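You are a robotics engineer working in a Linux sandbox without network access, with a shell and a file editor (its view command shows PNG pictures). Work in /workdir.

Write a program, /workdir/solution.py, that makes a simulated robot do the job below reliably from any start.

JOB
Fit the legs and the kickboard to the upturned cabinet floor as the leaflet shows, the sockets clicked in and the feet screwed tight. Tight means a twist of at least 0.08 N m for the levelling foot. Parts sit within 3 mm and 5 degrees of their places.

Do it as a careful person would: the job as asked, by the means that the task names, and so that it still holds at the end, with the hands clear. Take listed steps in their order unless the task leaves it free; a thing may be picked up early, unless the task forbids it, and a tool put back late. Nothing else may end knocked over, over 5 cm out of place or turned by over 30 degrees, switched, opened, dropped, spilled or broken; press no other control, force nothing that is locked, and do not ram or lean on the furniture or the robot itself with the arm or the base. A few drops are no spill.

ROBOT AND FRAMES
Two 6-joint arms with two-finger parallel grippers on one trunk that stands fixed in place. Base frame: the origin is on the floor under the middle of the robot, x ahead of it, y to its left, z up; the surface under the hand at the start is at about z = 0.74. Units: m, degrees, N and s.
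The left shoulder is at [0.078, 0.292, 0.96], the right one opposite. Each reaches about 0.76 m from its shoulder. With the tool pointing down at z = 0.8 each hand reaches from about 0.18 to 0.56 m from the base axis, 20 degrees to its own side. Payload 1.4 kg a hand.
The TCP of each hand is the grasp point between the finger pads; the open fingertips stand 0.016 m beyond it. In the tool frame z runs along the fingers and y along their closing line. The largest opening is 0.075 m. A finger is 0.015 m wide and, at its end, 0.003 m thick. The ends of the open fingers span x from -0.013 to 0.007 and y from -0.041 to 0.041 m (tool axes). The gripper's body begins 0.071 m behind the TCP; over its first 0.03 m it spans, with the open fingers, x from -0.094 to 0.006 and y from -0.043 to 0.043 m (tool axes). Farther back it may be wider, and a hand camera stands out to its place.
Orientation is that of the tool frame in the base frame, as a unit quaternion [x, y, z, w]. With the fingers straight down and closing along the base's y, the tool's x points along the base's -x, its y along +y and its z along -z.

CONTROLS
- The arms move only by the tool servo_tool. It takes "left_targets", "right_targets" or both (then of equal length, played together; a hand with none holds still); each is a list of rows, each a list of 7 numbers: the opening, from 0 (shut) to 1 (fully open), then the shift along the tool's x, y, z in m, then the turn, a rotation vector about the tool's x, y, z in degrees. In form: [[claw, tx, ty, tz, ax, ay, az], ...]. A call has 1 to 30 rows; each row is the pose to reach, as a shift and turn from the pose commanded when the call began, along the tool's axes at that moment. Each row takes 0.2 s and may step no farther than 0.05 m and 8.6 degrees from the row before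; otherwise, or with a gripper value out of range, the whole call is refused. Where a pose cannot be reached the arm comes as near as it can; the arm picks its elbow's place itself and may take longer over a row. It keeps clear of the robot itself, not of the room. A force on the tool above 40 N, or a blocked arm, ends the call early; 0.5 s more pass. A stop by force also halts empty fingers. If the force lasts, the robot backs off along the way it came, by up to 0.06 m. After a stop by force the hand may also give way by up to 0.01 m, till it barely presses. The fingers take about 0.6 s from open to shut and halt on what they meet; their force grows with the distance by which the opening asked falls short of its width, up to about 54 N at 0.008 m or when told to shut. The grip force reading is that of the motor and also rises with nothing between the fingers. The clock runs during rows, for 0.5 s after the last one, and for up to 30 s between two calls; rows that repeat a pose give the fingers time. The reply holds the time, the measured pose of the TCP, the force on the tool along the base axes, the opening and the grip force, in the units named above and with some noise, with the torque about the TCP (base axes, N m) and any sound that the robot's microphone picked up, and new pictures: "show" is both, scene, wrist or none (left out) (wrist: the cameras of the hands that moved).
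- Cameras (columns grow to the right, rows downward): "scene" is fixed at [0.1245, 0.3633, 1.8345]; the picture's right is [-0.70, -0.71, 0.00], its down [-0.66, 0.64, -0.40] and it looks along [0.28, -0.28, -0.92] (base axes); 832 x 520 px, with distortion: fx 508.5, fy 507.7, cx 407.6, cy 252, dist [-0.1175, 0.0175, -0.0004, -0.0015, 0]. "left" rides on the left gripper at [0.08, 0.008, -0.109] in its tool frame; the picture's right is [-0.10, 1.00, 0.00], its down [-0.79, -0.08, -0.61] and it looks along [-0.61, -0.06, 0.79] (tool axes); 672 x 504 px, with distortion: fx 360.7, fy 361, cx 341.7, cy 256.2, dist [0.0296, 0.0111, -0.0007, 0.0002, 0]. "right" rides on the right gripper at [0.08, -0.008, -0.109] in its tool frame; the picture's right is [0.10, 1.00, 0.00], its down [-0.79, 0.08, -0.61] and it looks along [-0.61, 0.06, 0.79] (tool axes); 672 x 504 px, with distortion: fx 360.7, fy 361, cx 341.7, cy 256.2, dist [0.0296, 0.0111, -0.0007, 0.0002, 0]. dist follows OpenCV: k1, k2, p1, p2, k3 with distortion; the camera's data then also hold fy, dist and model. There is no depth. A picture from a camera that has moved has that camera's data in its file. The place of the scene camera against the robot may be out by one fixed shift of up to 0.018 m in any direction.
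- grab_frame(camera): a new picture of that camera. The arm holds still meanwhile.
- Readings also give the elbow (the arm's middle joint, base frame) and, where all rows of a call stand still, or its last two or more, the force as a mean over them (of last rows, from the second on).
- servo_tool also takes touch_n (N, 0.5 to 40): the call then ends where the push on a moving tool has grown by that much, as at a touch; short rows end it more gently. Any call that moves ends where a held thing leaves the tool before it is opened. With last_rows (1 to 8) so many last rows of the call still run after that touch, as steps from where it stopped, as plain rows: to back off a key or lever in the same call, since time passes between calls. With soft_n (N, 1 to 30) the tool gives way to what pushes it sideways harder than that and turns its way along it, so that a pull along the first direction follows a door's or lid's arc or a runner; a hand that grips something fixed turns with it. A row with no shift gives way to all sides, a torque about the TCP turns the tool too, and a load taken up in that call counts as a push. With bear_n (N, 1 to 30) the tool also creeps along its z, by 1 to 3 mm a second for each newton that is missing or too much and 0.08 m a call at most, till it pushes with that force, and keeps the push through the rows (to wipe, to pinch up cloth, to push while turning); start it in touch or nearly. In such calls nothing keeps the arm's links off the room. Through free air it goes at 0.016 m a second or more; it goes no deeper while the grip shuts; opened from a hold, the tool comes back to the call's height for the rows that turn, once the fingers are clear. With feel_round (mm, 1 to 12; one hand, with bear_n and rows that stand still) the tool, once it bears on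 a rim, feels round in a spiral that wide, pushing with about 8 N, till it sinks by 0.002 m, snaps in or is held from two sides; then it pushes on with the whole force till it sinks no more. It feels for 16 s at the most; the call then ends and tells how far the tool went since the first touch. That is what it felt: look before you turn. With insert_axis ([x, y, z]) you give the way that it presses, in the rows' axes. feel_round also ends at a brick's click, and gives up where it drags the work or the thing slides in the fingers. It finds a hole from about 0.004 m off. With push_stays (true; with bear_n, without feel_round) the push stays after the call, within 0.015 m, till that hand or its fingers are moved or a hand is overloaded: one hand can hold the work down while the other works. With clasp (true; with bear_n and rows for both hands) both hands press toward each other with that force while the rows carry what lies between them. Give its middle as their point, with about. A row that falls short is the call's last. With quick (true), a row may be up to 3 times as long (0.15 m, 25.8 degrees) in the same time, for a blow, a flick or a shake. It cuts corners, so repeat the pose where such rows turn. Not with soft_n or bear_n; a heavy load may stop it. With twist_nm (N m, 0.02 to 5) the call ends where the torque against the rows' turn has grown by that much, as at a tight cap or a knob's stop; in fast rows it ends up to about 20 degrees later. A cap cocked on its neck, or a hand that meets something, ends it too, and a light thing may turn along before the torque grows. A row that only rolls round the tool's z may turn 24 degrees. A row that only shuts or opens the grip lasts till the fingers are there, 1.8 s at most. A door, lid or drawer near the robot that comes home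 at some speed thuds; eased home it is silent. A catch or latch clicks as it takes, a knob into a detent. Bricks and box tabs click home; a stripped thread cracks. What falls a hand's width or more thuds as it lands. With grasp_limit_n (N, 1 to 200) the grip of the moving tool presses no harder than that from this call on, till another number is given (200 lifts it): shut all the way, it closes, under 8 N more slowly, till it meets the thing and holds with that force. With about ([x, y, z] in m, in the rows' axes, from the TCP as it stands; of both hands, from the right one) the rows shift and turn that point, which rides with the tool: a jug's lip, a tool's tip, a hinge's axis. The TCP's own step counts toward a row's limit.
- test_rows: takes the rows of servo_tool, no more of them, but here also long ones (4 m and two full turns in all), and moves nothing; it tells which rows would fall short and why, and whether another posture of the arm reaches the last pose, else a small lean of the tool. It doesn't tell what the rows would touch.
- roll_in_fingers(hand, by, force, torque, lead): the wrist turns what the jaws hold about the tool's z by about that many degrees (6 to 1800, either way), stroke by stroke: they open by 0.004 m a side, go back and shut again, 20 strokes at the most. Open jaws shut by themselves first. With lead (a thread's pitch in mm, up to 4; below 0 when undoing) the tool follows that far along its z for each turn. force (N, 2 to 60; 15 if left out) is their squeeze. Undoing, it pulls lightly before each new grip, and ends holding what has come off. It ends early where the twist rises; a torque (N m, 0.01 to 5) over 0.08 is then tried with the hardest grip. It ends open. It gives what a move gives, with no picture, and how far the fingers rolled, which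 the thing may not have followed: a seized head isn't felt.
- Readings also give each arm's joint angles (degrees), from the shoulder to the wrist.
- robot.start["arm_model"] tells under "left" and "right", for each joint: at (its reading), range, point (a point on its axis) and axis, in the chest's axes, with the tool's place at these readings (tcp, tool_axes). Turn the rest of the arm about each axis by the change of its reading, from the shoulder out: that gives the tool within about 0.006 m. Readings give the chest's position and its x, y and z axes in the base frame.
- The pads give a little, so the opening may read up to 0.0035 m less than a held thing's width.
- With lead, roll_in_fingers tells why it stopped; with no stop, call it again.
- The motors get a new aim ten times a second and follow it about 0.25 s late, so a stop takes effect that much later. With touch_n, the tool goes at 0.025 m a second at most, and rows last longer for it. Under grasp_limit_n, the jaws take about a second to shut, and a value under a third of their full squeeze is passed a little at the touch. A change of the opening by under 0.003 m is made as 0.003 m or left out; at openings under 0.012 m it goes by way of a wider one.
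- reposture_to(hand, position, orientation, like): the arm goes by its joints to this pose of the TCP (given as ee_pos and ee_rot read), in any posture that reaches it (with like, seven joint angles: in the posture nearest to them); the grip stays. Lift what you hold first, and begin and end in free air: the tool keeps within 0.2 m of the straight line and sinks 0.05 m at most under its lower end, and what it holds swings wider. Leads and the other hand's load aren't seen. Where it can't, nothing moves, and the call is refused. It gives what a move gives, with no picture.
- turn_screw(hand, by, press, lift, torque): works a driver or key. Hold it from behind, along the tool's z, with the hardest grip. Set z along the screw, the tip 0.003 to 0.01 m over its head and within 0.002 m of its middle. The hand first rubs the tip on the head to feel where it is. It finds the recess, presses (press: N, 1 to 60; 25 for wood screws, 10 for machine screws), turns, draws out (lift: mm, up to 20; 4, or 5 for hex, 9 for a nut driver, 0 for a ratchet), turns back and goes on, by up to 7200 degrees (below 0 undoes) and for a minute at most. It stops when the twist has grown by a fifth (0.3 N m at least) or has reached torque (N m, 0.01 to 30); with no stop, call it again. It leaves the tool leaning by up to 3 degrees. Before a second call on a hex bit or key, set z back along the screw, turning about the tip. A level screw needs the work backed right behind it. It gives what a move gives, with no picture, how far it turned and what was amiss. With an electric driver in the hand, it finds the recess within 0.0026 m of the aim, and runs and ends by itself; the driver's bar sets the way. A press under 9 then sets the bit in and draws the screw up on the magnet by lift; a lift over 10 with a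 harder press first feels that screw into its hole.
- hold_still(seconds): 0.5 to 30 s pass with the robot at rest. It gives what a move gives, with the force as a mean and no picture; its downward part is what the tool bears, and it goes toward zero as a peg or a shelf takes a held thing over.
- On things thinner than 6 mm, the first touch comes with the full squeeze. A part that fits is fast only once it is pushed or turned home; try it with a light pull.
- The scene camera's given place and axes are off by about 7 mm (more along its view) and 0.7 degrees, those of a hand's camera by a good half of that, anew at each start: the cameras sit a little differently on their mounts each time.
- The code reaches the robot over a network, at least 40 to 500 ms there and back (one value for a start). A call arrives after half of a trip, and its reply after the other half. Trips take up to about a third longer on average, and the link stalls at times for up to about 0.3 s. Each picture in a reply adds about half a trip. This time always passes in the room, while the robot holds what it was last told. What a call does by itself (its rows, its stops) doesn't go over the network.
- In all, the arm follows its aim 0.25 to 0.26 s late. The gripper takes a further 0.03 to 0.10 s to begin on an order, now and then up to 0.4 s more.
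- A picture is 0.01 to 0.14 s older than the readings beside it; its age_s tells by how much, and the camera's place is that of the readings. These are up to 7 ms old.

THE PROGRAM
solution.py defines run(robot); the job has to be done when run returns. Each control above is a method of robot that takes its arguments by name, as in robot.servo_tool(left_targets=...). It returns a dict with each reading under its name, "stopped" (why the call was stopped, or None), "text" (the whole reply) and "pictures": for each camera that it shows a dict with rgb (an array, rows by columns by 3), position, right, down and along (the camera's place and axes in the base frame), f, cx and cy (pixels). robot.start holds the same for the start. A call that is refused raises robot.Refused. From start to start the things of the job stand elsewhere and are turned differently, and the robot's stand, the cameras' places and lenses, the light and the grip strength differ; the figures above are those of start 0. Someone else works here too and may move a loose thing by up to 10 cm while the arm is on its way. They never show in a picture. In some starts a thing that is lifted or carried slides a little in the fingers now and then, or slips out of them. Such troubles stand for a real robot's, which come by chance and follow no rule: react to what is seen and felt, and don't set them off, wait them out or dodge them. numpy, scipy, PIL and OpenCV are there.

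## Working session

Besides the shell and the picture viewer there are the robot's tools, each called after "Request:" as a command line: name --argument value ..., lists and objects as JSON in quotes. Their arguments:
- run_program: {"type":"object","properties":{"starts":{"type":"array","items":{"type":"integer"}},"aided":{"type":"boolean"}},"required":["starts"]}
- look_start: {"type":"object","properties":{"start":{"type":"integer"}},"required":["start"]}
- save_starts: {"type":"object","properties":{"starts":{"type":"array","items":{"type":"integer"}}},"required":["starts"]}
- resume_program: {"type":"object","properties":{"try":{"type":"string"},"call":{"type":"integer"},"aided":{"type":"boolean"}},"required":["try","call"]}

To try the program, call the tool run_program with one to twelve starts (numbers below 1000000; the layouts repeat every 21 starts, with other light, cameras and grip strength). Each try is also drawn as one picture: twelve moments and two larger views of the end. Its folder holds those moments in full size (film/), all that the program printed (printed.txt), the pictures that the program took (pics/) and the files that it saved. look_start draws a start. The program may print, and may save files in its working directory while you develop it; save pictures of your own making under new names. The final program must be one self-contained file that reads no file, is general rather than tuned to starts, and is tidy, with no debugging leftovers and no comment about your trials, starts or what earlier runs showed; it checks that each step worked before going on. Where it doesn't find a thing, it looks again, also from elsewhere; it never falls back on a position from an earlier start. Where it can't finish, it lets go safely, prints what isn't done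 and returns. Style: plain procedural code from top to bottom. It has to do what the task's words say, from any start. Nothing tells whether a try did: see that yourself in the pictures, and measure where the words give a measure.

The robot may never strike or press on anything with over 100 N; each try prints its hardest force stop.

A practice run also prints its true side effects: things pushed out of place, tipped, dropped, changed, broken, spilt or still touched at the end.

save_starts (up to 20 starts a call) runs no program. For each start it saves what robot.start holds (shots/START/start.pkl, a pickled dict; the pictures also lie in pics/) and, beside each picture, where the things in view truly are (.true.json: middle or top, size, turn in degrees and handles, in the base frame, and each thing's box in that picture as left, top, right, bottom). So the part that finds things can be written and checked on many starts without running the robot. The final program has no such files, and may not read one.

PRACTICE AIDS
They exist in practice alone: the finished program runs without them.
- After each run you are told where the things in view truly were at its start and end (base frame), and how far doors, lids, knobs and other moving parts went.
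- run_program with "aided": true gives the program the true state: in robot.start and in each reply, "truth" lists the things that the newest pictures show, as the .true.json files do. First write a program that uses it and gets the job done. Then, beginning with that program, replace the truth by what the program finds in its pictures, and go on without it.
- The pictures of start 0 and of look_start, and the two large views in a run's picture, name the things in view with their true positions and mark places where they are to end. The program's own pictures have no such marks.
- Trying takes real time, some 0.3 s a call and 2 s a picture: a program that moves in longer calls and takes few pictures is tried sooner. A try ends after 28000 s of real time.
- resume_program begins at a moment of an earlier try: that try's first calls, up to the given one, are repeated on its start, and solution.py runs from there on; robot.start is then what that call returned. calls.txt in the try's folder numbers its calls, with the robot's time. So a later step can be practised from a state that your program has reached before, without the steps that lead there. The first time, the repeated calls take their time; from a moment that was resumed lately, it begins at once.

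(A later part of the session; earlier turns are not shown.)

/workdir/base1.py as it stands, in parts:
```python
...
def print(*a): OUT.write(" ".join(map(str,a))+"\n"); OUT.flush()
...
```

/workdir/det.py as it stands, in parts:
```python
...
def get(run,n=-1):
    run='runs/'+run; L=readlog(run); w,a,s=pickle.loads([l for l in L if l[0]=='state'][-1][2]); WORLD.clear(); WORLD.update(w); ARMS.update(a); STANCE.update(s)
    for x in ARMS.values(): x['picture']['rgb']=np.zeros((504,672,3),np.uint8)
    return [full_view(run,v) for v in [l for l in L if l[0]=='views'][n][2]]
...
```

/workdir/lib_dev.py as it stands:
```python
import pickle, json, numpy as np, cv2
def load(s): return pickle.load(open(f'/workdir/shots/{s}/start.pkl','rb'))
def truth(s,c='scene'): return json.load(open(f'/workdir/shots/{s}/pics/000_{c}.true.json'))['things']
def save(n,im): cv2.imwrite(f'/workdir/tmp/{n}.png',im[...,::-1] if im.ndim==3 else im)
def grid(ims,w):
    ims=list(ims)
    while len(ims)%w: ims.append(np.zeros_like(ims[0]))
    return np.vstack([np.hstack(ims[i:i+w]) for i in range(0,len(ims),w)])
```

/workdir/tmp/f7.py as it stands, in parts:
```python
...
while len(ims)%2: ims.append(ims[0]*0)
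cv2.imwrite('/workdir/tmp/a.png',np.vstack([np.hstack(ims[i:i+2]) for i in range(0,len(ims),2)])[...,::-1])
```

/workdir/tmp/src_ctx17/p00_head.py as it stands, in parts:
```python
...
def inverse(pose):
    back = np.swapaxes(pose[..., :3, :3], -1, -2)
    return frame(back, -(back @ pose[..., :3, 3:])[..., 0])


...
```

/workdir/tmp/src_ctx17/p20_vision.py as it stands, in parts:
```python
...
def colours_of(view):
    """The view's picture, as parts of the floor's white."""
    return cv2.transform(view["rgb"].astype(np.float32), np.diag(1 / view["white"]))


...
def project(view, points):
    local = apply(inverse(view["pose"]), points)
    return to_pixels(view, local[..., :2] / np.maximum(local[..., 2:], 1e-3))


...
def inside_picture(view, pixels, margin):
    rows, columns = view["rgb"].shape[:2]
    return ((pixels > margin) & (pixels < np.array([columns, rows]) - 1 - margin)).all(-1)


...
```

```bash
cd /workdir; cat det.py dev.py tmp/calls.py; cat src/p20_vision.py
```

```text
from dev import *
class R: pass
def get(run,n=-1):
    run='runs/'+run; L=readlog(run); w,a,s=pickle.loads([l for l in L if l[0]=='state'][-1][2]); WORLD.clear(); WORLD.update(w); ARMS.update(a); STANCE.update(s)
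    for x in ARMS.values(): x['picture']['rgb']=np.zeros((504,672,3),np.uint8)
    return [full_view(run,v) for v in [l for l in L if l[0]=='views'][n][2]]
def show(v): return np.ascontiguousarray((255*np.clip(v['rgb']*.85,0,1)**.7).astype(np.uint8)[::-1,::-1])
import glob as _g, pickle, json, sys
from lib_dev import *
for _f in sorted(_g.glob('/workdir/src/p*.py')): exec(compile(open(_f).read(),_f,'exec'))
np.set_printoptions(suppress=True,linewidth=200,precision=2)
def rep_cam(p):
    U,_,V=np.linalg.svd(np.array([p['right'],p['down'],p['along']]).T); return frame(U@V,p['position'])
def rep_tool(r,h): return frame(Rotation.from_quat(r[h+'_ee_rot']).as_matrix(),r[h+'_ee_pos'])
def draw(view,things,others=(),scale=3,crop=True,size=None,gamma=.7):
    pts,n,c=visible_edges(view,list(things),list(others),2,1.5); U=project(view,pts)
    im=(255*np.clip(colours_of(view)*.85,0,1)**gamma).astype(np.uint8)
    if crop:
        m=project(view,apply(things[0]['pose'],np.vstack([p['points'] for p in SHAPES[things[0]['kind']]]))); lo,hi=m.min(0),m.max(0); c=(lo+hi)/2; half=min(max(hi-lo)/2+12,330); scale=(size or 380)/2/half; o=c-half; sz=(size or 380,)*2
    else: o=np.zeros(2); sz=(int(im.shape[1]*scale),int(im.shape[0]*scale))
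    im=cv2.warpAffine(im,np.array([[scale,0,-o[0]*scale],[0,scale,-o[1]*scale]]),sz,flags=cv2.INTER_CUBIC)
    for u in (U-o)*scale: cv2.circle(im,(int(u[0]*16),int(u[1]*16)),10,(255,0,0),-1,cv2.LINE_AA,4)
    return im
def readlog(run):
    f=open(f'/workdir/{run}/log.pkl','rb'); out=[]
    while True:
        try: out.append(pickle.load(f))
        except EOFError: return out
_PM={}
def pic_file(run,call):
    import glob
    if run not in _PM:
        m={}
        for c in ('left','right','scene'):
            fs=sorted(glob.glob(f'/workdir/{run}/pics/*_{c}.png'),key=lambda f:int(f.split('/')[-1].split('_')[0]))
            ns=[0]+[l[1] for l in readlog(run) if l[0]=='call' and c in l[4].get('pictures',{})]
            m.update({(n,c):f for n,f in zip(ns,fs)})
        _PM[run]=m
    return _PM[run][call]
def full_view(run,v):
    return dict(v,rgb=cv2.imread(pic_file(run,v['call'] or (0,v['hand'] or 'scene')))[...,::-1].copy(),white=np.float32(v['white']))
import sys,pickle,numpy as np
np.set_printoptions(suppress=True,linewidth=250,precision=3)
def records(run):
    f=open(f'/workdir/runs/{run}/log.pkl','rb')
    while True:
        try: yield pickle.load(f)
        except EOFError: return
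if __name__=='__main__':
    a,b=int(sys.argv[2]),int(sys.argv[3])
    for l in records(sys.argv[1]):
        if l[0]=='call' and a<=l[1]<=b:
            k,r=l[3],l[4]; h='left' if 'left_targets' in k else 'right'
            print(l[1],l[2],h,len(k.get(h+'_targets',[])),{x:y for x,y in k.items() if 'targets' not in x},r.get('clock'),r.get(h+'_ee_pos'),r.get(h+'_joint angles'),r.get(h+'_wrist_force'),r.get(h+'_opening'),r.get(h+'_grasp_force'))
            if len(sys.argv)>4:
                for t in r.get('truth',[]):
                    if sys.argv[4] in t['name']: print('     ',t['centre'],t['foot_top_z'],t['yaw'],t['tilt'])
# ---------------------------------------------------------------- edge fitting

# Nominal colours, as parts of the floor's white; a pair of them gives the channel of an edge.
COLOURS = np.array([[0.78, 0.67, 0.48], [0.18, 0.18, 0.19], [0.5, 0.52, 0.55], [1.0, 1.0, 1.0],
                    [0.52, 0.64, 0.54], [0.85, 0.62, 0.42], [0.03, 0.03, 0.03], [0.3, 0.26, 0.2],
                    [0.2, 0.2, 0.2], [0.6, 0.5, 0.35]])


def edge_channels():
    """Per pair (inside, outside) the mix of colours that rises outward, or zeros."""
    table = np.zeros((len(COLOURS), len(COLOURS), 3))
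    for a, b in ((BLACK, TOP), (BLACK, WHITE), (BLACK, GREEN), (BLACK, WOOD), (BLACK, GREY),
                 (BLACK, RIM), (VOID, BLACK), (HOLE, WHITE), (HOLE, WOOD),
                 (TOP, WHITE), (RIM, WHITE), (WOOD, WHITE), (HAND, WHITE), (HAND, TOP),
                 (HAND, GREEN), (HAND, WOOD), (HAND, RIM)):
        table[a, b] = unit(COLOURS[b] - COLOURS[a])
    for a in (GREY, GREEN):
        for b in (TOP, WOOD, RIM):
            table[a, b] = (1.6, 0.0, -1.5) if a == GREY else (2.0, -1.7, 0.0)
    table[GREY, GREEN] = (-1.0, 2.0, -1.0)
    table[GREY, WHITE] = (2.5, 0.3, -2.3)
    table[GREEN, WHITE] = (1.6, -2.6, 1.0)
    return table - table.transpose(1, 0, 2)


CHANNELS = edge_channels()


def make_view(picture, pose, white):
    return {"rgb": picture["rgb"], "white": np.float32(white), "pose": pose,
            "f": np.array([picture["f"], picture.get("fy", picture["f"])]),
            "centre": np.array([picture["cx"], picture["cy"]]),
            "dist": np.array(picture.get("dist", np.zeros(5)), float), "own": []}


def colours_of(view):
    """The view's picture, as parts of the floor's white."""
    return cv2.transform(view["rgb"].astype(np.float32), np.diag(1 / view["white"]))


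def to_pixels(view, xy):
    k1, k2, p1, p2, k3 = view["dist"]
    x, y = xy[..., 0], xy[..., 1]
    r = np.minimum(x * x + y * y, 2.0)
    gain = 1 + r * (k1 + r * (k2 + r * k3))
    bent = np.stack([x * gain + 2 * p1 * x * y + p2 * (r + 2 * x * x),
                     y * gain + 2 * p2 * x * y + p1 * (r + 2 * y * y)], -1)
    return bent * view["f"] + view["centre"]


def project(view, points):
    local = apply(inverse(view["pose"]), points)
    return to_pixels(view, local[..., :2] / np.maximum(local[..., 2:], 1e-3))


def to_rays(view, pixels):
    lens = np.array([[view["f"][0], 0, view["centre"][0]], [0, view["f"][1], view["centre"][1]],
                     [0, 0, 1]])
    xy = cv2.undistortPoints(np.array(pixels, float).reshape(-1, 1, 2), lens, view["dist"])[:, 0]
    return np.c_[xy, np.ones(len(xy))] @ view["pose"][:3, :3].T


def on_level(view, pixels, height):
    rays = to_rays(view, pixels)
    eye = view["pose"][:3, 3]
    return eye + rays * (height - eye[2]) / np.minimum(rays[:, 2:], -1e-3)


def inside_picture(view, pixels, margin):
    rows, columns = view["rgb"].shape[:2]
    return ((pixels > margin) & (pixels < np.array([columns, rows]) - 1 - margin)).all(-1)


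def cast(view, things, xy):
    """Material, depth and index of the thing that each ray meets first."""
    rays = np.c_[xy, np.ones(len(xy))]
    depth = np.full(len(rays), np.inf)
    material = np.full(len(rays), TOP)
    owner = np.full(len(rays), -1)
    ways = unit(rays)
    for index, thing in enumerate(things):
        pose = inverse(view["pose"]) @ thing["pose"]
        for piece in SHAPES[thing["kind"]]:
            middle = apply(pose, piece["middle"])
            along = ways @ middle
            near = np.nonzero((middle @ middle - along ** 2 < piece["radius"] ** 2)
                              & (along > -piece["radius"]))[0]
            if not len(near):
                continue
            normals = piece["planes"][:, :3] @ pose[:3, :3].T
            slope = rays[near] @ normals.T
            slope[np.abs(slope) < 1e-12] = 1e-12
            reach = (normals @ pose[:3, 3] - piece["planes"][:, 3]) / slope
            enter = np.where(slope < 0, reach, -np.inf).max(1)
            leave = np.where(slope > 0, reach, np.inf).min(1)
            enter -= 0.004 * (piece["material"] == VOID) * (enter < leave)
            hit = (enter < leave) & (enter > 0) & (enter < depth[near])
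            depth[near[hit]], material[near[hit]] = enter[hit], piece["material"]
            owner[near[hit]] = index
    return material, depth, owner


def outline(view, things, spacing):
    """Points on the outlines of the things' pieces (camera frame), and outward normals."""
    points, normals = [np.zeros((0, 3))], [np.zeros((0, 2))]
    for thing in things:
        pose = inverse(view["pose"]) @ thing["pose"]
        eye = inverse(pose)[:3, 3]
        for piece in SHAPES[thing["kind"]]:
            if not piece["traced"]:
                continue
            facing = piece["faces"][:, :3] @ eye + piece["faces"][:, 3] > 0
            rim = facing[piece["between"][:, 0]] != facing[piece["between"][:, 1]]
            ends = apply(pose, piece["edges"][rim])
            ends = ends[ends[:, :, 2].max(1) > 0.03]
            if not len(ends):
                continue
            length = np.linalg.norm(ends[:, 1] - ends[:, 0], axis=1)
            total = np.r_[0, np.cumsum(length)]
            middle = apply(pose, piece["middle"])
            gap = spacing * np.linalg.norm(middle) / view["f"][0] * piece["sparse"]
            marks = np.arange(gap / 2, total[-1], gap)
            which = np.searchsorted(total, marks) - 1
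            way = ends[which, 1] - ends[which, 0]
            spot = ends[which, 0] + way * ((marks - total[which]) / length[which])[:, None]
            plane = np.cross(spot, way)
            plane *= -np.sign(plane @ middle)[:, None]
            ahead = spot[:, 2] > 0.03
            points.append(spot[ahead])
            normals.append(unit(plane[ahead, :2]))
    return np.vstack(points), np.vstack(normals)


def over_table(view, points):
    """Whether the table lies behind each point (camera frame)."""
    eye, rays = view["pose"][:3, 3], unit(points) @ view["pose"][:3, :3].T
    spots = eye[:2] + rays[:, :2] * (TABLE - eye[2]) / np.minimum(rays[:, 2:], -1e-3)
    return ((spots > AREA[0]) & (spots < AREA[1])).all(1)


def visible_edges(view, things, others, reach, spacing=3.0):
    """Outline points that show a colour step: base frame place, normal and channel of each."""
    points, normals = outline(view, things, spacing)
    xy = points[:, :2] / points[:, 2:]
    keep = (np.abs(xy) < 1.3).all(1) & inside_picture(view, to_pixels(view, xy), reach + 3)
    points, normals, xy = points[keep], normals[keep], xy[keep]
    scene = things + others + view["own"]
    offsets = np.array([-1.0, 1.5, 3.0, -3.0 - reach, 3.0 + reach]) / view["f"][0]
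    probes = (xy[None] + offsets[:, None, None] * normals[None]).reshape(-1, 2)
    material, depth, owner = (a.reshape(5, -1) for a in cast(view, scene, probes))
    channel = CHANNELS[material[0], material[1]]
    keep = (owner[0] >= 0) & (owner[0] < len(things)) & channel.any(1)
    keep &= (material[1] == material[2]) & (depth[0] > points[:, 2] - 0.02)
    keep &= (depth[1] > points[:, 2] - 0.004) | (owner[1] == owner[0])
    keep &= ~((material == HAND) & (material[0] != HAND)).any(0)
    keep &= (material[0] != GREEN) | (owner[1] >= 0) | over_table(view, points)
    return apply(view["pose"], points[keep]), normals[keep], channel[keep]


def find_steps(view, points, normals, channel, reach):
    """How far along its normal each edge lies in the picture (pixels), and its strength."""
    ticks = np.arange(-reach - 3, reach + 3.01, 0.5)
    across = normals[:, ::-1] * (1, -1)
    line = project(view, points)[:, None] + ticks[None, :, None] * normals[:, None]
    picture, profile = colours_of(view), 0
    for side in (-1.0, 0.0, 1.0):
        spots = (line + side * across[:, None]).astype(np.float32)
        profile = profile + cv2.remap(picture, spots[..., 0], spots[..., 1], cv2.INTER_LINEAR,
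                                      borderMode=cv2.BORDER_REPLICATE) / 3
    slope = ndimage.gaussian_filter1d((profile * channel[:, None]).sum(2), 1.6, order=1) * 2
    peak = (slope[:, 6:-6] >= slope[:, 5:-7]) & (slope[:, 6:-6] > slope[:, 7:-5])
    score = slope[:, 6:-6] * peak * np.exp(-0.5 * (ticks[6:-6] / reach) ** 2)
    best = score.argmax(1) + 6
    rows = np.arange(len(best))
    before, at, after = slope[rows, best - 1], slope[rows, best], slope[rows, best + 1]
    fine = np.clip((after - before) / np.maximum(2 * (2 * at - before - after), 1e-9), -1, 1)
    return ticks[best] + 0.5 * fine, np.where(score.max(1) > 0, at, 0.0)


def edge_rows(view, points, normals, origin):
    """Pixels along each normal per shift and turn of the points about the origin."""
    local = apply(inverse(view["pose"]), points)
    xy = local[:, :2] / local[:, 2:]
    pull = np.c_[normals, -(normals * xy).sum(1)] * view["f"][0] / local[:, 2:]
    pull = pull @ view["pose"][:3, :3].T
    return np.c_[pull, np.cross(points - origin, pull)]


def fit_edges(views, things, others, slack, reaches=(10, 5, 3, 2), centre=None, spacing=3.0):
    """Move the things as one until their outlines lie on the pictures' edges.

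    slack gives the deviations allowed from centre (left out: the first thing's pose). The result
    holds the first thing's pose, the information on it, the number of edges that should show, and
    the share and count of them that agree.
    """
    pose = things[0]["pose"]
    centre = pose if centre is None else centre
    prior = np.diag(1 / np.asarray(slack) ** 2)
    result = {"pose": pose, "info": np.zeros((6, 6)), "share": 0.0, "count": 0, "edges": 0}
    for reach in reaches:
        change = pose @ inverse(things[0]["pose"])
        placed = [{"kind": t["kind"], "pose": change @ t["pose"]} for t in things]
        terms = []
        for view in views:
            points, normals, channel = visible_edges(view, placed, others, reach, spacing)
            if len(points):
                miss, strength = find_steps(view, points, normals, channel, reach)
                terms.append(np.c_[edge_rows(view, points, normals, pose[:3, 3]), miss,
                                   np.clip(strength / 0.012 - 0.3, 0, 1)])
        if sum(map(len, terms)) < 8:
            continue
        terms = np.vstack(terms)
        rows, miss, clear = terms[:, :6], terms[:, 6], terms[:, 7]
        back, step = step_between(pose, centre), np.zeros(6)
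        for width in np.geomspace(reach, max(0.12 * reach, 0.35), 6):
            weight = clear / (1 + ((miss - rows @ step) / width) ** 2) ** 2
            info = (rows.T * weight) @ rows / max(0.7, 0.15 * reach) ** 2
            pull = rows.T @ (weight * miss) / max(0.7, 0.15 * reach) ** 2
            step = np.linalg.solve(info + prior, pull + prior @ back)
        pose = moved(pose, step)
        agree = (np.abs(miss - rows @ step) < 0.9) & (clear > 0.3)
        result = {"pose": pose, "info": info, "share": agree.mean(), "count": int(agree.sum()),
                  "edges": len(agree)}
    return result
```

```bash
cd /workdir; export OMP_NUM_THREADS=1 OPENBLAS_NUM_THREADS=1; cat > tmp/n1.py <<'E'
import sys; sys.path.insert(0,'/workdir')
from det import *
import dev
dev.dbg=lambda *a:None
V=get('049_start116',1)
print(len(V), [v['call'] for v in V])
c=np.array([.262,-.372,.755]); ims=[]
for v in V:
    u=project(v,c[None])[0]; d=np.linalg.norm(v['pose'][:3,3]-c)
    if inside_picture(v,u,10) and (inverse(v['pose'])@np.r_[c,1])[2]>0:
        half=.05*360/d; s=150/half
        im=(255*np.clip(colours_of(v)*.85,0,1)**.7).astype(np.uint8)
        im=cv2.warpAffine(im,np.array([[s,0,150-u[0]*s],[0,s,150-u[1]*s]]),(300,300),flags=cv2.INTER_CUBIC)[::-1,::-1].copy()
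        cv2.putText(im,'%s %.2f'%(v['call'][0],d),(3,14),0,.45,(255,255,0),1); ims.append(im)
while len(ims)%4: ims.append(ims[0]*0)
cv2.imwrite('tmp/a.png',np.vstack([np.hstack(ims[i:i+4]) for i in range(0,len(ims),4)])[...,::-1])
E
python3 tmp/n1.py
```

```text
20 [(348, 'right'), (350, 'right'), (352, 'right'), (354, 'right'), (356, 'right'), (359, 'right'), (361, 'right'), (363, 'right'), (365, 'right'), (367, 'right'), (372, 'left'), (374, 'left'), (376, 'left'), (378, 'left'), (380, 'left'), (382, 'left'), (384, 'left'), (385, 'left'), (386, 'left'), (388, 'left')]
```

View /workdir/tmp/a.png

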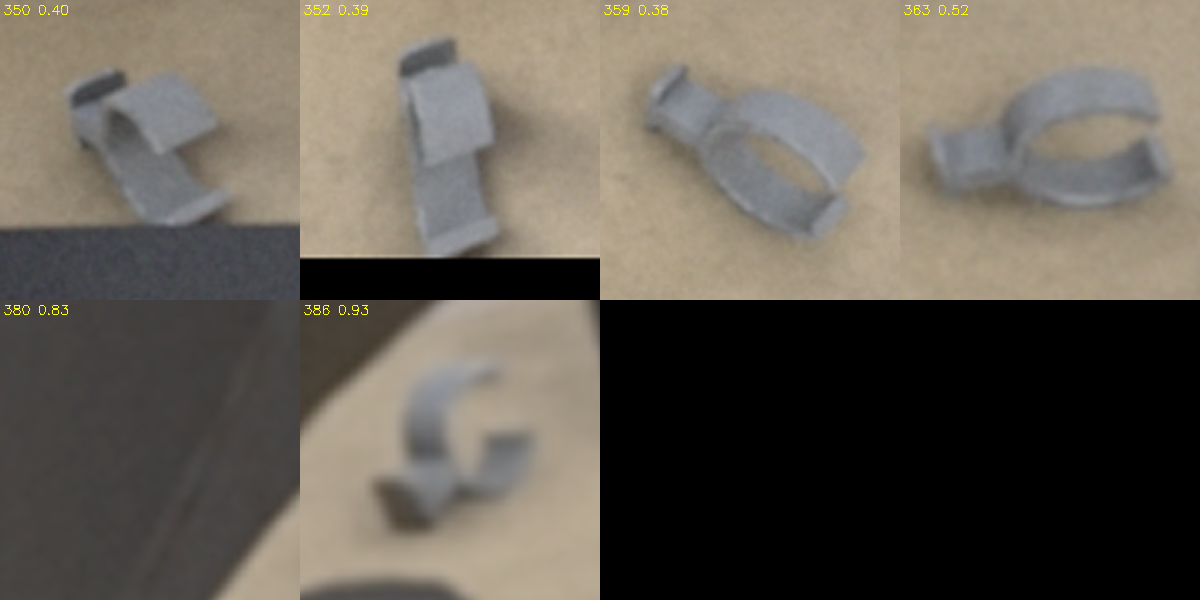

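```bash
cd /workdir; grep -v "confirm\|resync\| part \[" runs/049_start122/out.txt | cut -c1-230 | awk '/PLAN/{p=1} p' | grep -n "" | sed -n 1,140p | grep -v "lower\|hover\|fit floor\|landed\|dropped"
```

```text
1:93 228s PLAN socket [518. 267. 757.] tilt 0 left seat 2 slant 10 pad [ 0.  0. 28.] [  5.  53.  76.  45.  83. -46.]
2:95 264s fit m socket 1.00 138 d [-1.2 -1.4 -0.4  0.   0.   0.1] sd [0.2 0.2 0.2 0.5 0.4 0.2] at [516.9 265.5 737.7] 53.9 0.1
3:98 269s fit m socket 0.98 178 d [ 0.  -0.8 -0.3 -0.   0.  -0.1] sd [0.1 0.2 0.1 0.4 0.3 0.2] at [516.9 264.7 737.4] 53.8 0.1
4:98 269s poised 24 l tcp [510.6 269.8 794.5] err [-2.9  0.9 -2.2 -0.   0.7  0. ] lag [ 0.4  1.4  1.  -1.4  1.1  0.7] F [-0.6  1.2  1.8] T [-0.07, 0.06, -0.08] o 65.9 0
5:99 272s fit m socket 0.99 200 d [ 0.3  0.1  0.3 -0.  -0.  -0. ] sd [0.1 0.1 0.1 0.3 0.2 0.2] at [517.2 264.8 737.6] 53.8 0.0
6:99 272s at grasp l tcp [514.8 268.  773.8] err [-0.3  0.6  0.7 -0.1 -0.1  0. ] lag [ 0.6  1.7  0.7 -1.2  1.1  0.7] F [0.7 0.9 2.8] T [-0.06, 0.11, -0.06] o 65.9 0.1
7:100 274s shut l tcp [515.3 268.1 774.3] lag [ 0.3  0.7  0.5 -0.8  0.6  0.4] F [3.1 0.1 2.6] T [-0.13, 0.13, -0.03] o 43.4 54.2
8:101 276s lifted l tcp [514.  268.3 805.1] err [-1.3  0.2 -4.2  0.   0.3  0. ] lag [ 0.2 -2.2 -1.5  1.2  0.5  0.3] F [-1.6  0.3 -4. ] T [-0.08, -0.12, 0.0] o 43.4 53.8
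9:102 281s fit m socket 0.98 144 d [ 0.  -0.6  0.7 -0.1 -1.1  0.3] sd [0.2 0.1 0.1 0.4 0.3 0.2] at [440.   79.7 791.1] 84.1 3.4
10:107 290s fit m socket 0.98 146 d [ 0.1  0.   0.  -0.  -0.2  0.1] sd [0.2 0.1 0.1 0.4 0.3 0.2] at [492.7  85.3 761.3] 84.0 0.3
19:112 298s ! servo_tool {'heard': 'snap'}
21:114 304s open l tcp [487.6  87.3 781.4] lag [-0.3  1.1  0.4  0.   0.7  0.7] F [0.2 0.1 0.2] T [0.02, -0.01, 0.0] o 66.2 0
23:115 306s fit m socket 1.00 154 d [ 0.  -0.2 -0.   0.2  0.6 -0. ] sd [0.2 0.1 0.2 0.4 0.5 0.2] at [491.4  87.5 746.4] 84.2 0.6
24:115 306s seated? socket [ 0.2  0.  -0.  -0.6  0.2 -0. ] 179.97
25:115 306s STATE step
26:115 306s PLAN socket [688. 142. 756.] tilt 0 left seat None slant 60 pad [ 0.  0. 30.] [  4.  78.  44.  16.  43. -38.] to [407.  16. 756.] tilt 0
27:116 316s fit m socket 0.96 123 d [ 1.8  1.2  0.1 -0.   0.1 -0.2] sd [0.1 0.3 0.1 0.4 0.3 0.3] at [689.9 143.5 737. ] 13.0 0.2
28:119 321s fit m socket 0.63 131 d [-0.5 -1.7  0.  -0.   0.1 -0.5] sd [0.1 0.3 0.1 0.3 0.2 0.2] at [689.4 141.8 737. ] 12.5 0.2
29:119 321s poised 28 l tcp [677.5 163.4 791.9] err [-2.1  0.6 -1.9  0.   0.4 -0.1] lag [ 0.5  1.9  0.4 -1.4  1.2  0.9] F [-1.8  1.1  2.8] T [-0.04, 0.1, -0.12] o 66.2 0.1
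30:120 324s fit m socket 0.72 197 d [ 0.3 -1.6  0.7 -0.  -0.  -0.2] sd [0.1 0.2 0.1 0.2 0.1 0.2] at [690.1 141.9 737.7] 12.8 0.1
31:120 324s at grasp l tcp [690.  150.8 771.8] err [ 3.7  0.3  2.2 -0.1 -1.  -0. ] lag [ 0.5  1.6 -0.8 -0.7  1.3  0.9] F [-14.1   1.4   2.9] T [-0.04, -0.08, -0.09] o 66.2 0.1
32:121 326s fit m socket 0.67 162 d [ 0.4 -1.7  3.2  0.1 -0.   1. ] sd [0.1 0.2 0.1 0.3 0.2 0.2] at [690.3 141.8 740.2] 14.0 0.1
33:121 326s at grasp l tcp [684.2 151.1 767. ] err [-2.   0.6 -2.6  0.1  0.4  0. ] lag [ 0.3 -1.9 -0.1  1.   0.7  0.6] F [12.6  0.  -3.4] T [-0.03, -0.07, -0.06] o 66.2 0
34:122 328s shut l tcp [684.1 151.  766.6] lag [ 0.2 -1.1 -0.1  0.4  0.7  0.5] F [7. 0. 0.] T [-0.01, -0.05, -0.07] o 56.8 54
35:123 330s TROUBLE the fingers missed the socket
36:168 441s WORLD floor[428, -21, 748] block[532, -331, 761] board[601, -22, 805] stand[602, -21, 755] leaflet[810, -250, 872] leg[555, 349, 786] leg[434, 358, 787] leg[441, 218, 785] leg[413, 439, 787] clip[308, -282, 747] foot[360,
37:168 441s STATE step
38:168 441s PLAN socket [692. 132. 754.] tilt 0 left seat None slant 60 pad [ 0.  0. 30.] [  6.  77.  46.  12.  46. -34.] to [400. -54. 756.] tilt 0
39:170 453s fit m socket 0.97 118 d [-0.5  1.8  1.8  0.  -0.1 -0.6] sd [0.2 0.4 0.1 0.4 0.2 0.4] at [691.3 133.6 736.8] 30.1 0.1
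40:173 458s fit m socket 0.79 200 d [-0.3 -0.7 -0.2 -0.  -0.   0.2] sd [0.1 0.2 0.  0.1 0.1 0.2] at [691.  132.9 736.7] 30.3 0.0
41:173 458s poised 28 l tcp [681.9 153.2 796.5] err [ 2.1  1.4  3.1  0.1 -0.1  0.1] lag [ 0.5  1.7  1.5 -2.1  1.1  1. ] F [0.6 1.2 2.6] T [-0.01, 0.09, -0.07] o 65.9 0
42:175 463s fit m socket 0.76 197 d [ 0.   0.1  0.4 -0.  -0.  -0.1] sd [0.1 0.2 0.  0.1 0.1 0.2] at [691.1 132.9 737.1] 30.2 0.1
43:175 463s poised 28 l tcp [680.6 151.8 795. ] err [ 0.7 -0.1  1.1 -0.1 -0.2  0. ] lag [ 0.5  1.8  1.1 -1.5  1.3  0.8] F [1.  1.3 3. ] T [-0.02, 0.12, -0.09] o 65.9 0
44:176 465s fit m socket 0.72 166 d [ 0.2  0.2  1.1 -0.  -0.   0.3] sd [0.1 0.2 0.1 0.2 0.1 0.3] at [691.3 133.2 738.1] 30.5 0.1
45:176 465s at grasp l tcp [686.6 140.4 769.4] err [-0.5  0.6 -0.2  0.1 -0.2  0.3] lag [ 0.5  2.4 -2.3 -0.6  0.9  0.7] F [-12.9   2.1   3.2] T [-0.03, 0.07, -0.11] o 65.9 0.1
46:177 468s shut l tcp [687.4 140.3 770.4] lag [ 0.3  0.8 -0.3 -0.7  0.7  0.5] F [-4.3  1.1  1.2] T [-0.02, 0.0, -0.07] o 44.9 53.7
47:178 470s lifted l tcp [684.6 140.5 797.7] err [-2.8  0.2 -7.7  0.   0.6 -0. ] lag [ 0.2 -2.4 -1.9  1.2  0.7  0.5] F [ 0.3  0.5 -4.8] T [-0.04, -0.13, -0.08] o 44.9 54.5
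48:181 480s fit m socket 0.71 123 d [ 0.2 -0.3  1.6  0.5  0.   0.3] sd [0.2 0.1 0.1 0.1 0.2 0.4] at [ 417.5 -121.8  817. ] 104.5 2.3
49:181 480s fit m socket 0.28 64 d [-1.4 -1.1  0.4 -0.3  2.8  1.7] sd [0.6 0.2 0.1 0.1 0.3 0.6] at [ 416.  -122.6  808.8] 105.9 3.3
50:181 480s fit m socket 0.22 53 d [  4.5  -1.7   2.2  -1.2  -6.8 -10.8] sd [0.5 0.1 0.1 0.3 0.3 0.3] at [ 421.9 -123.2  803.5] 93.2 8.5
51:181 480s fit m socket 0.72 122 d [ 5.8  1.2  2.5  3.1 -9.5  0.6] sd [0.2 0.1 0.1 0.1 0.2 0.4] at [ 417.5 -121.9  816.9] 104.4 2.2
52:181 480s fit m socket 0.72 123 d [ 5.8  1.2  9.5  3.1 -9.5  0.7] sd [0.2 0.1 0.1 0.1 0.2 0.4] at [ 417.5 -121.9  816.9] 104.5 2.2
53:181 480s fit m socket 0.20 45 d [ 0.7 -1.7 -2.3 -2.9  3.5 -2.6] sd [0.4 0.1 0.1 0.2 0.2 0.4] at [ 412.4 -124.8  798.1] 101.3 14.5
54:181 480s fit m socket 0.73 124 d [-5.2 -1.8 -0.3 -2.1  9.6  0.1] sd [0.2 0.1 0.1 0.1 0.2 0.4] at [ 417.6 -121.8  817. ] 104.6 2.3
55:181 480s fit m socket 0.19 37 d [ 7.6  1.2 -1.2  0.3 -8.6  8.9] sd [0.6 0.2 0.2 0.3 0.5 0.6] at [ 430.4 -118.8  809.1] 113.3 19.2
56:181 480s fit m socket 0.21 44 d [ 2.  -1.2  2.3  0.1 -1.7 -7. ] sd [0.6 0.2 0.2 0.3 0.6 0.5] at [ 424.9 -121.2  805.6] 97.3 12.4
57:181 480s fit m socket 0.43 84 d [  7.    2.    0.2   3.8 -12.6  -0.6] sd [0.3 0.1 0.1 0.2 0.4 0.3] at [ 412.9 -122.6  814.7] 103.0 6.8
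58:181 480s fit m socket 0.20 39 d [ 9.   2.   1.8  3.9  0.6 -0.7] sd [0.6 0.2 0.2 0.3 0.4 0.5] at [ 414.9 -122.6  809.3] 103.8 19.3
59:181 480s fit m socket 0.18 35 d [ 9.6  0.5 -0.3 -4.1 -0.9 -2.6] sd [0.6 0.2 0.2 0.4 0.3 0.7] at [ 415.5 -124.1  800.2] 100.5 20.9
60:181 480s fit m socket 0.40 76 d [ 1.8  0.8 -0.3 -0.3  1.5 -4.1] sd [0.4 0.2 0.1 0.4 0.3 0.6] at [ 429.7 -117.8  819.9] 100.4 18.9
61:181 480s fit m socket 0.21 38 d [ 4.5 -0.3  5.   5.1 -6.1  3.6] sd [0.6 0.3 0.1 0.7 0.6 0.8] at [ 432.4 -118.8  818.2] 107.4 27.7
62:181 480s fit m socket 0.20 38 d [ 7.1  2.2 -0.3 -0.1 -2.3  5.3] sd [0.7 0.2 0.2 0.3 0.8 0.5] at [ 434.9 -116.4  805.9] 109.9 22.7
66:191 498s open l tcp [393.5 -56.6 789.1] lag [ 0.3  0.8  0.4 -1.  -0.2  0.5] F [ 0.5 -0.4  1.1] T [0.13, -0.03, -0.06] o 65.9 0.1
67:192 501s fit m socket 0.79 198 d [ 0.6 -0.2  2.  -0.2 -0.3 -0.2] sd [0.2 0.1 0.  0.1 0.1 0.2] at [401.9 -55.7 758. ] 104.8 0.4
68:192 501s STATE step
69:192 501s PLAN socket [402. -56. 775.] tilt 0 right seat 3 slant 10 pad [ 0.  0. 28.] [36. 42. 90. 38. 89. -1.]
70:196 518s fit m socket 1.00 139 d [-1.6  2.6 -1.5  0.1  0.1 -0.2] sd [0.2 0.2 0.2 0.5 0.5 0.2] at [400.3 -53.1 754.5] 104.6 0.3
71:199 523s fit m socket 0.97 169 d [-0.1  0.4  0.2  0.   0.   0. ] sd [0.2 0.2 0.2 0.5 0.4 0.2] at [400.2 -52.8 754.6] 104.6 0.3
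72:199 523s poised 24 r tcp [395.  -57.2 813.1] err [-0.7 -1.2 -0.9 -0.   0.4  0.3] lag [ 0.5  1.4  1.  -1.2  1.3  1.1] F [ 0.3 -0.7  2.5] T [0.03, 0.14, 0.1] o 65.9 0.2
73:200 526s fit m socket 0.85 162 d [ 0.5 -0.4  0.6  0.  -0.  -0.2] sd [0.2 0.2 0.1 0.4 0.3 0.3] at [400.7 -53.2 755.2] 104.4 0.3
74:200 526s at grasp r tcp [396.2 -55.3 788.9] err [-1.6 -0.2 -1.8 -0.3  0.2 -0.2] lag [ 0.4  1.4  0.9 -1.2  1.   0.8] F [ 0.3 -0.8  2.8] T [0.0, 0.13, 0.09] o 65.9 0.1
75:201 528s shut r tcp [396.5 -55.2 789.2] lag [ 0.3  0.8  0.5 -0.6  0.7  0.7] F [1.2 0.  3.3] T [0.05, 0.19, 0.06] o 41.6 54.4
76:202 530s lifted r tcp [395.7 -56.5 819.7] err [-0.9 -1.3 -4.5 -0.3  0.3 -0. ] lag [ 0.3 -2.1 -1.4  1.3  0.7  0.7] F [ 1.1 -0.4 -3.8] T [0.09, -0.05, 0.09] o 41.6 53.4
77:203 534s fit m socket 0.97 145 d [ 1.   0.8  0.2  0.3 -1.2  0.5] sd [0.2 0.1 0.1 0.5 0.4 0.3] at [ 428.8 -173.7  785.7] 84.7 3.3
78:207 542s fit m socket 0.89 133 d [-0.  -0.1  0.1 -0.2 -0.1 -0.1] sd [0.2 0.1 0.1 0.5 0.4 0.2] at [ 469.5 -140.2  759.7] 84.1 0.4
85:212 551s fit m socket 0.89 133 d [ 0.   0.   0.  -0.  -0.1  0.1] sd [0.2 0.1 0.1 0.5 0.4 0.2] at [ 470.5 -139.5  759. ] 84.5 0.2
93:216 558s ! servo_tool {'heard': 'snap'}
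95:218 563s open r tcp [ 465.  -141.8  779.5] lag [-0.1  1.1  0.5 -0.8 -0.3  0.6] F [-0.3 -0.   1.9] T [-0.07, 0.03, -0.02] o 65.7 0
97:219 565s fit m socket 1.00 152 d [ 0.2  0.2 -0.2  0.2  0.8  0.1] sd [0.2 0.1 0.2 0.3 0.5 0.2] at [ 469.2 -140.4  747.2] 84.5 0.9
98:219 565s seated? socket [-0.2  0.1 -0.2 -0.8  0.1  0.1] -179.92
99:219 565s STATE step
100:219 565s PLAN socket [313. 285. 758.] tilt 0 left seat 0 slant 10 pad [ 0.  0. 28.] [  3.  16. 139.  16.  92.  14.]
101:222 578s fit m socket 1.00 145 d [ 2.2 -0.9 -0.4  0.1  0.1 -0.6] sd [0.2 0.1 0.2 0.3 0.6 0.2] at [315.6 283.9 738.9] 41.4 0.1
102:225 583s fit m socket 0.98 173 d [ 0.5 -0.2  0.3  0.   0.   0.1] sd [0.2 0.1 0.1 0.2 0.4 0.2] at [316.1 283.7 739.2] 41.4 0.1
103:225 583s poised 24 l tcp [309.9 283.5 797.8] err [-0.7  0.9 -0.8  0.4  0.1  0.1] lag [ 0.4  0.7  1.  -1.6  1.   0.7] F [0.2 1.4 3.1] T [-0.08, 0.12, -0.08] o 65.9 0.1
104:226 586s fit m socket 0.98 194 d [0.  0.2 0.2 0.  0.  0. ] sd [0.2 0.1 0.1 0.2 0.3 0.2] at [316.1 283.9 739.4] 41.5 0.1
105:226 586s at grasp l tcp [313.6 283.2 774.7] err [ 0.8  0.1 -0.2  0.1 -0.4  0.1] lag [-0.4  1.   0.8 -1.2 -0.9 -0.7] F [ 0.3 -1.2  3.1] T [0.06, 0.11, 0.1] o 65.9 0.1
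106:227 588s shut l tcp [313.8 283.2 774.9] lag [-0.3  0.3  0.4 -1.  -0.4 -0.3] F [ 0.8 -0.1  2.1] T [0.08, 0.06, 0.03] o 43.3 54.7
107:228 590s lifted l tcp [315.2 283.5 808. ] err [ 1.5  0.2 -1.9  0.1 -0.6  0.1] lag [-0.2 -1.4 -1.6  1.8 -0.3 -0.3] F [ 0.1 -0.5 -4.3] T [0.04, -0.1, 0.01] o 43.3 54.2
108:230 595s fit m socket 0.98 162 d [ 0.2 -0.8 -0.1  0.1 -0.6 -0.1] sd [0.2 0.1 0.1 0.3 0.3 0.2] at [313.1  92.8 783.7] -5.8 2.9
109:234 603s fit m socket 0.98 162 d [ 0.1 -0.  -0.   0.  -0.1 -0. ] sd [0.2 0.1 0.1 0.3 0.3 0.1] at [368.3  99.2 761.4] -5.4 0.3
112:236 607s fit m socket 0.96 158 d [-0.  0. -0.  0.  0. -0.] sd [0.2 0.1 0.1 0.3 0.3 0.1] at [366.9  97.  761.5] -5.6 0.7
120:240 614s ! servo_tool {'heard': 'snap'}
122:242 619s open l tcp [362.7 101.6 781.2] lag [ 0.4  0.9  0.5 -1.   0.7  0.3] F [-0.3  0.2  0.1] T [-0.01, 0.01, -0.04] o 66.4 0
124:243 622s fit m socket 1.00 156 d [ 0.2 -0.3 -0.6  0.   0.4 -0.1] sd [0.2 0.1 0.2 0.4 0.4 0.2] at [365.   98.7 746.1] -5.9 0.3
125:243 622s seated? socket [ 0.2  0.2 -0.6 -0.4 -0.  -0.1] 89.93
126:243 622s STATE step
127:243 622s PLAN socket [797. 246. 756.] tilt 0 left seat None slant 61 pad [-9.  4. 38.] [ 4. 88. 27.  6. 90.  0.] to [456.   9. 756.] tilt 0
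128:244 630s fit m socket 1.00 77 d [ 3.7  1.  -0.4  0.1  0.  -0.5] sd [0.5 0.1 0.2 0.3 0.5 2.8] at [800.6 246.8 736.4] 18.2 0.1
129:247 636s fit m socket 0.68 149 d [ 1.7 -1.3  0.3  0.   0.   0. ] sd [0.3 0.1 0.1 0.2 0.2 0.3] at [802.3 245.5 736.7] 18.2 0.1
130:247 636s poised 16 l tcp [771.7 249.6 784.3] err [-2.9  1.2 -6.3  0.2  0.5  0. ] lag [ 0.5  2.2 -0.9 -0.6  1.1  0.9] F [-4.4  1.1  2.8] T [0.05, 0.06, -0.11] o 66.4 0
131:250 643s fit m socket 0.56 110 d [ 2.7 -1.4 -0.2  0.   0.  -0.1] sd [0.3 0.1 0.1 0.2 0.5 0.3] at [803.3 245.4 736.2] 18.1 0.1
132:250 643s poised 16 l tcp [774.5 249.1 790.4] err [-0.1  0.6 -0.2 -0.   0.2  0.2] lag [ 0.5  1.9  0.5 -1.5  1.   0.6] F [-1.8  1.2  2.6] T [0.02, 0.13, -0.12] o 66.4 0
133:251 646s fit m socket 0.74 176 d [ 9.2 -2.   0.4  0.   0.  -0.4] sd [0.2 0.1 0.1 0.1 0.2 0.2] at [809.8 244.8 736.8] 17.8 0.1
134:251 646s at grasp l tcp [781.  248.3 777.9] err [-1.7  0.4  1.1 -0.1 -0.5  0.1] lag [ 0.3  1.5 -0.8  1.  -0.9 -0.7] F [-11.    0.8   3.1] T [-0.01, -0.08, 0.12] o 66.4 0
135:252 649s shut l tcp [781.9 247.9 780.2] lag [ 0.2  0.7 -0.1  0.  -0.4 -0.4] F [-3.6  0.6  1.2] T [-0.01, -0.01, 0.04] o 0 36.4
136:253 651s TROUBLE the fingers missed the socket
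137:298 766s WORLD floor[427, -22, 748] block[532, -331, 761] board[601, -22, 803] stand[602, -21, 755] leaflet[810, -250, 872] leg[556, 350, 786] leg[435, 359, 787] leg[442, 218, 786] leg[413, 440, 787] clip[308, -282, 747] foot[360,
138:298 766s STATE step
139:298 766s PLAN socket [806. 247. 756.] tilt 0 left seat None slant 64 pad [-9.  4. 38.] [ 4. 90. 23.  3. 89. -0.] to [456.  10. 756.] tilt 0
140:300 788s fit m socket 1.00 67 d [ 4.9 -1.9 -0.9  0.   0.  -0.5] sd [0.5 0.1 0.1 0.3 0.5 2.9] at [810.7 245.2 735.8] 17.2 0.1
```

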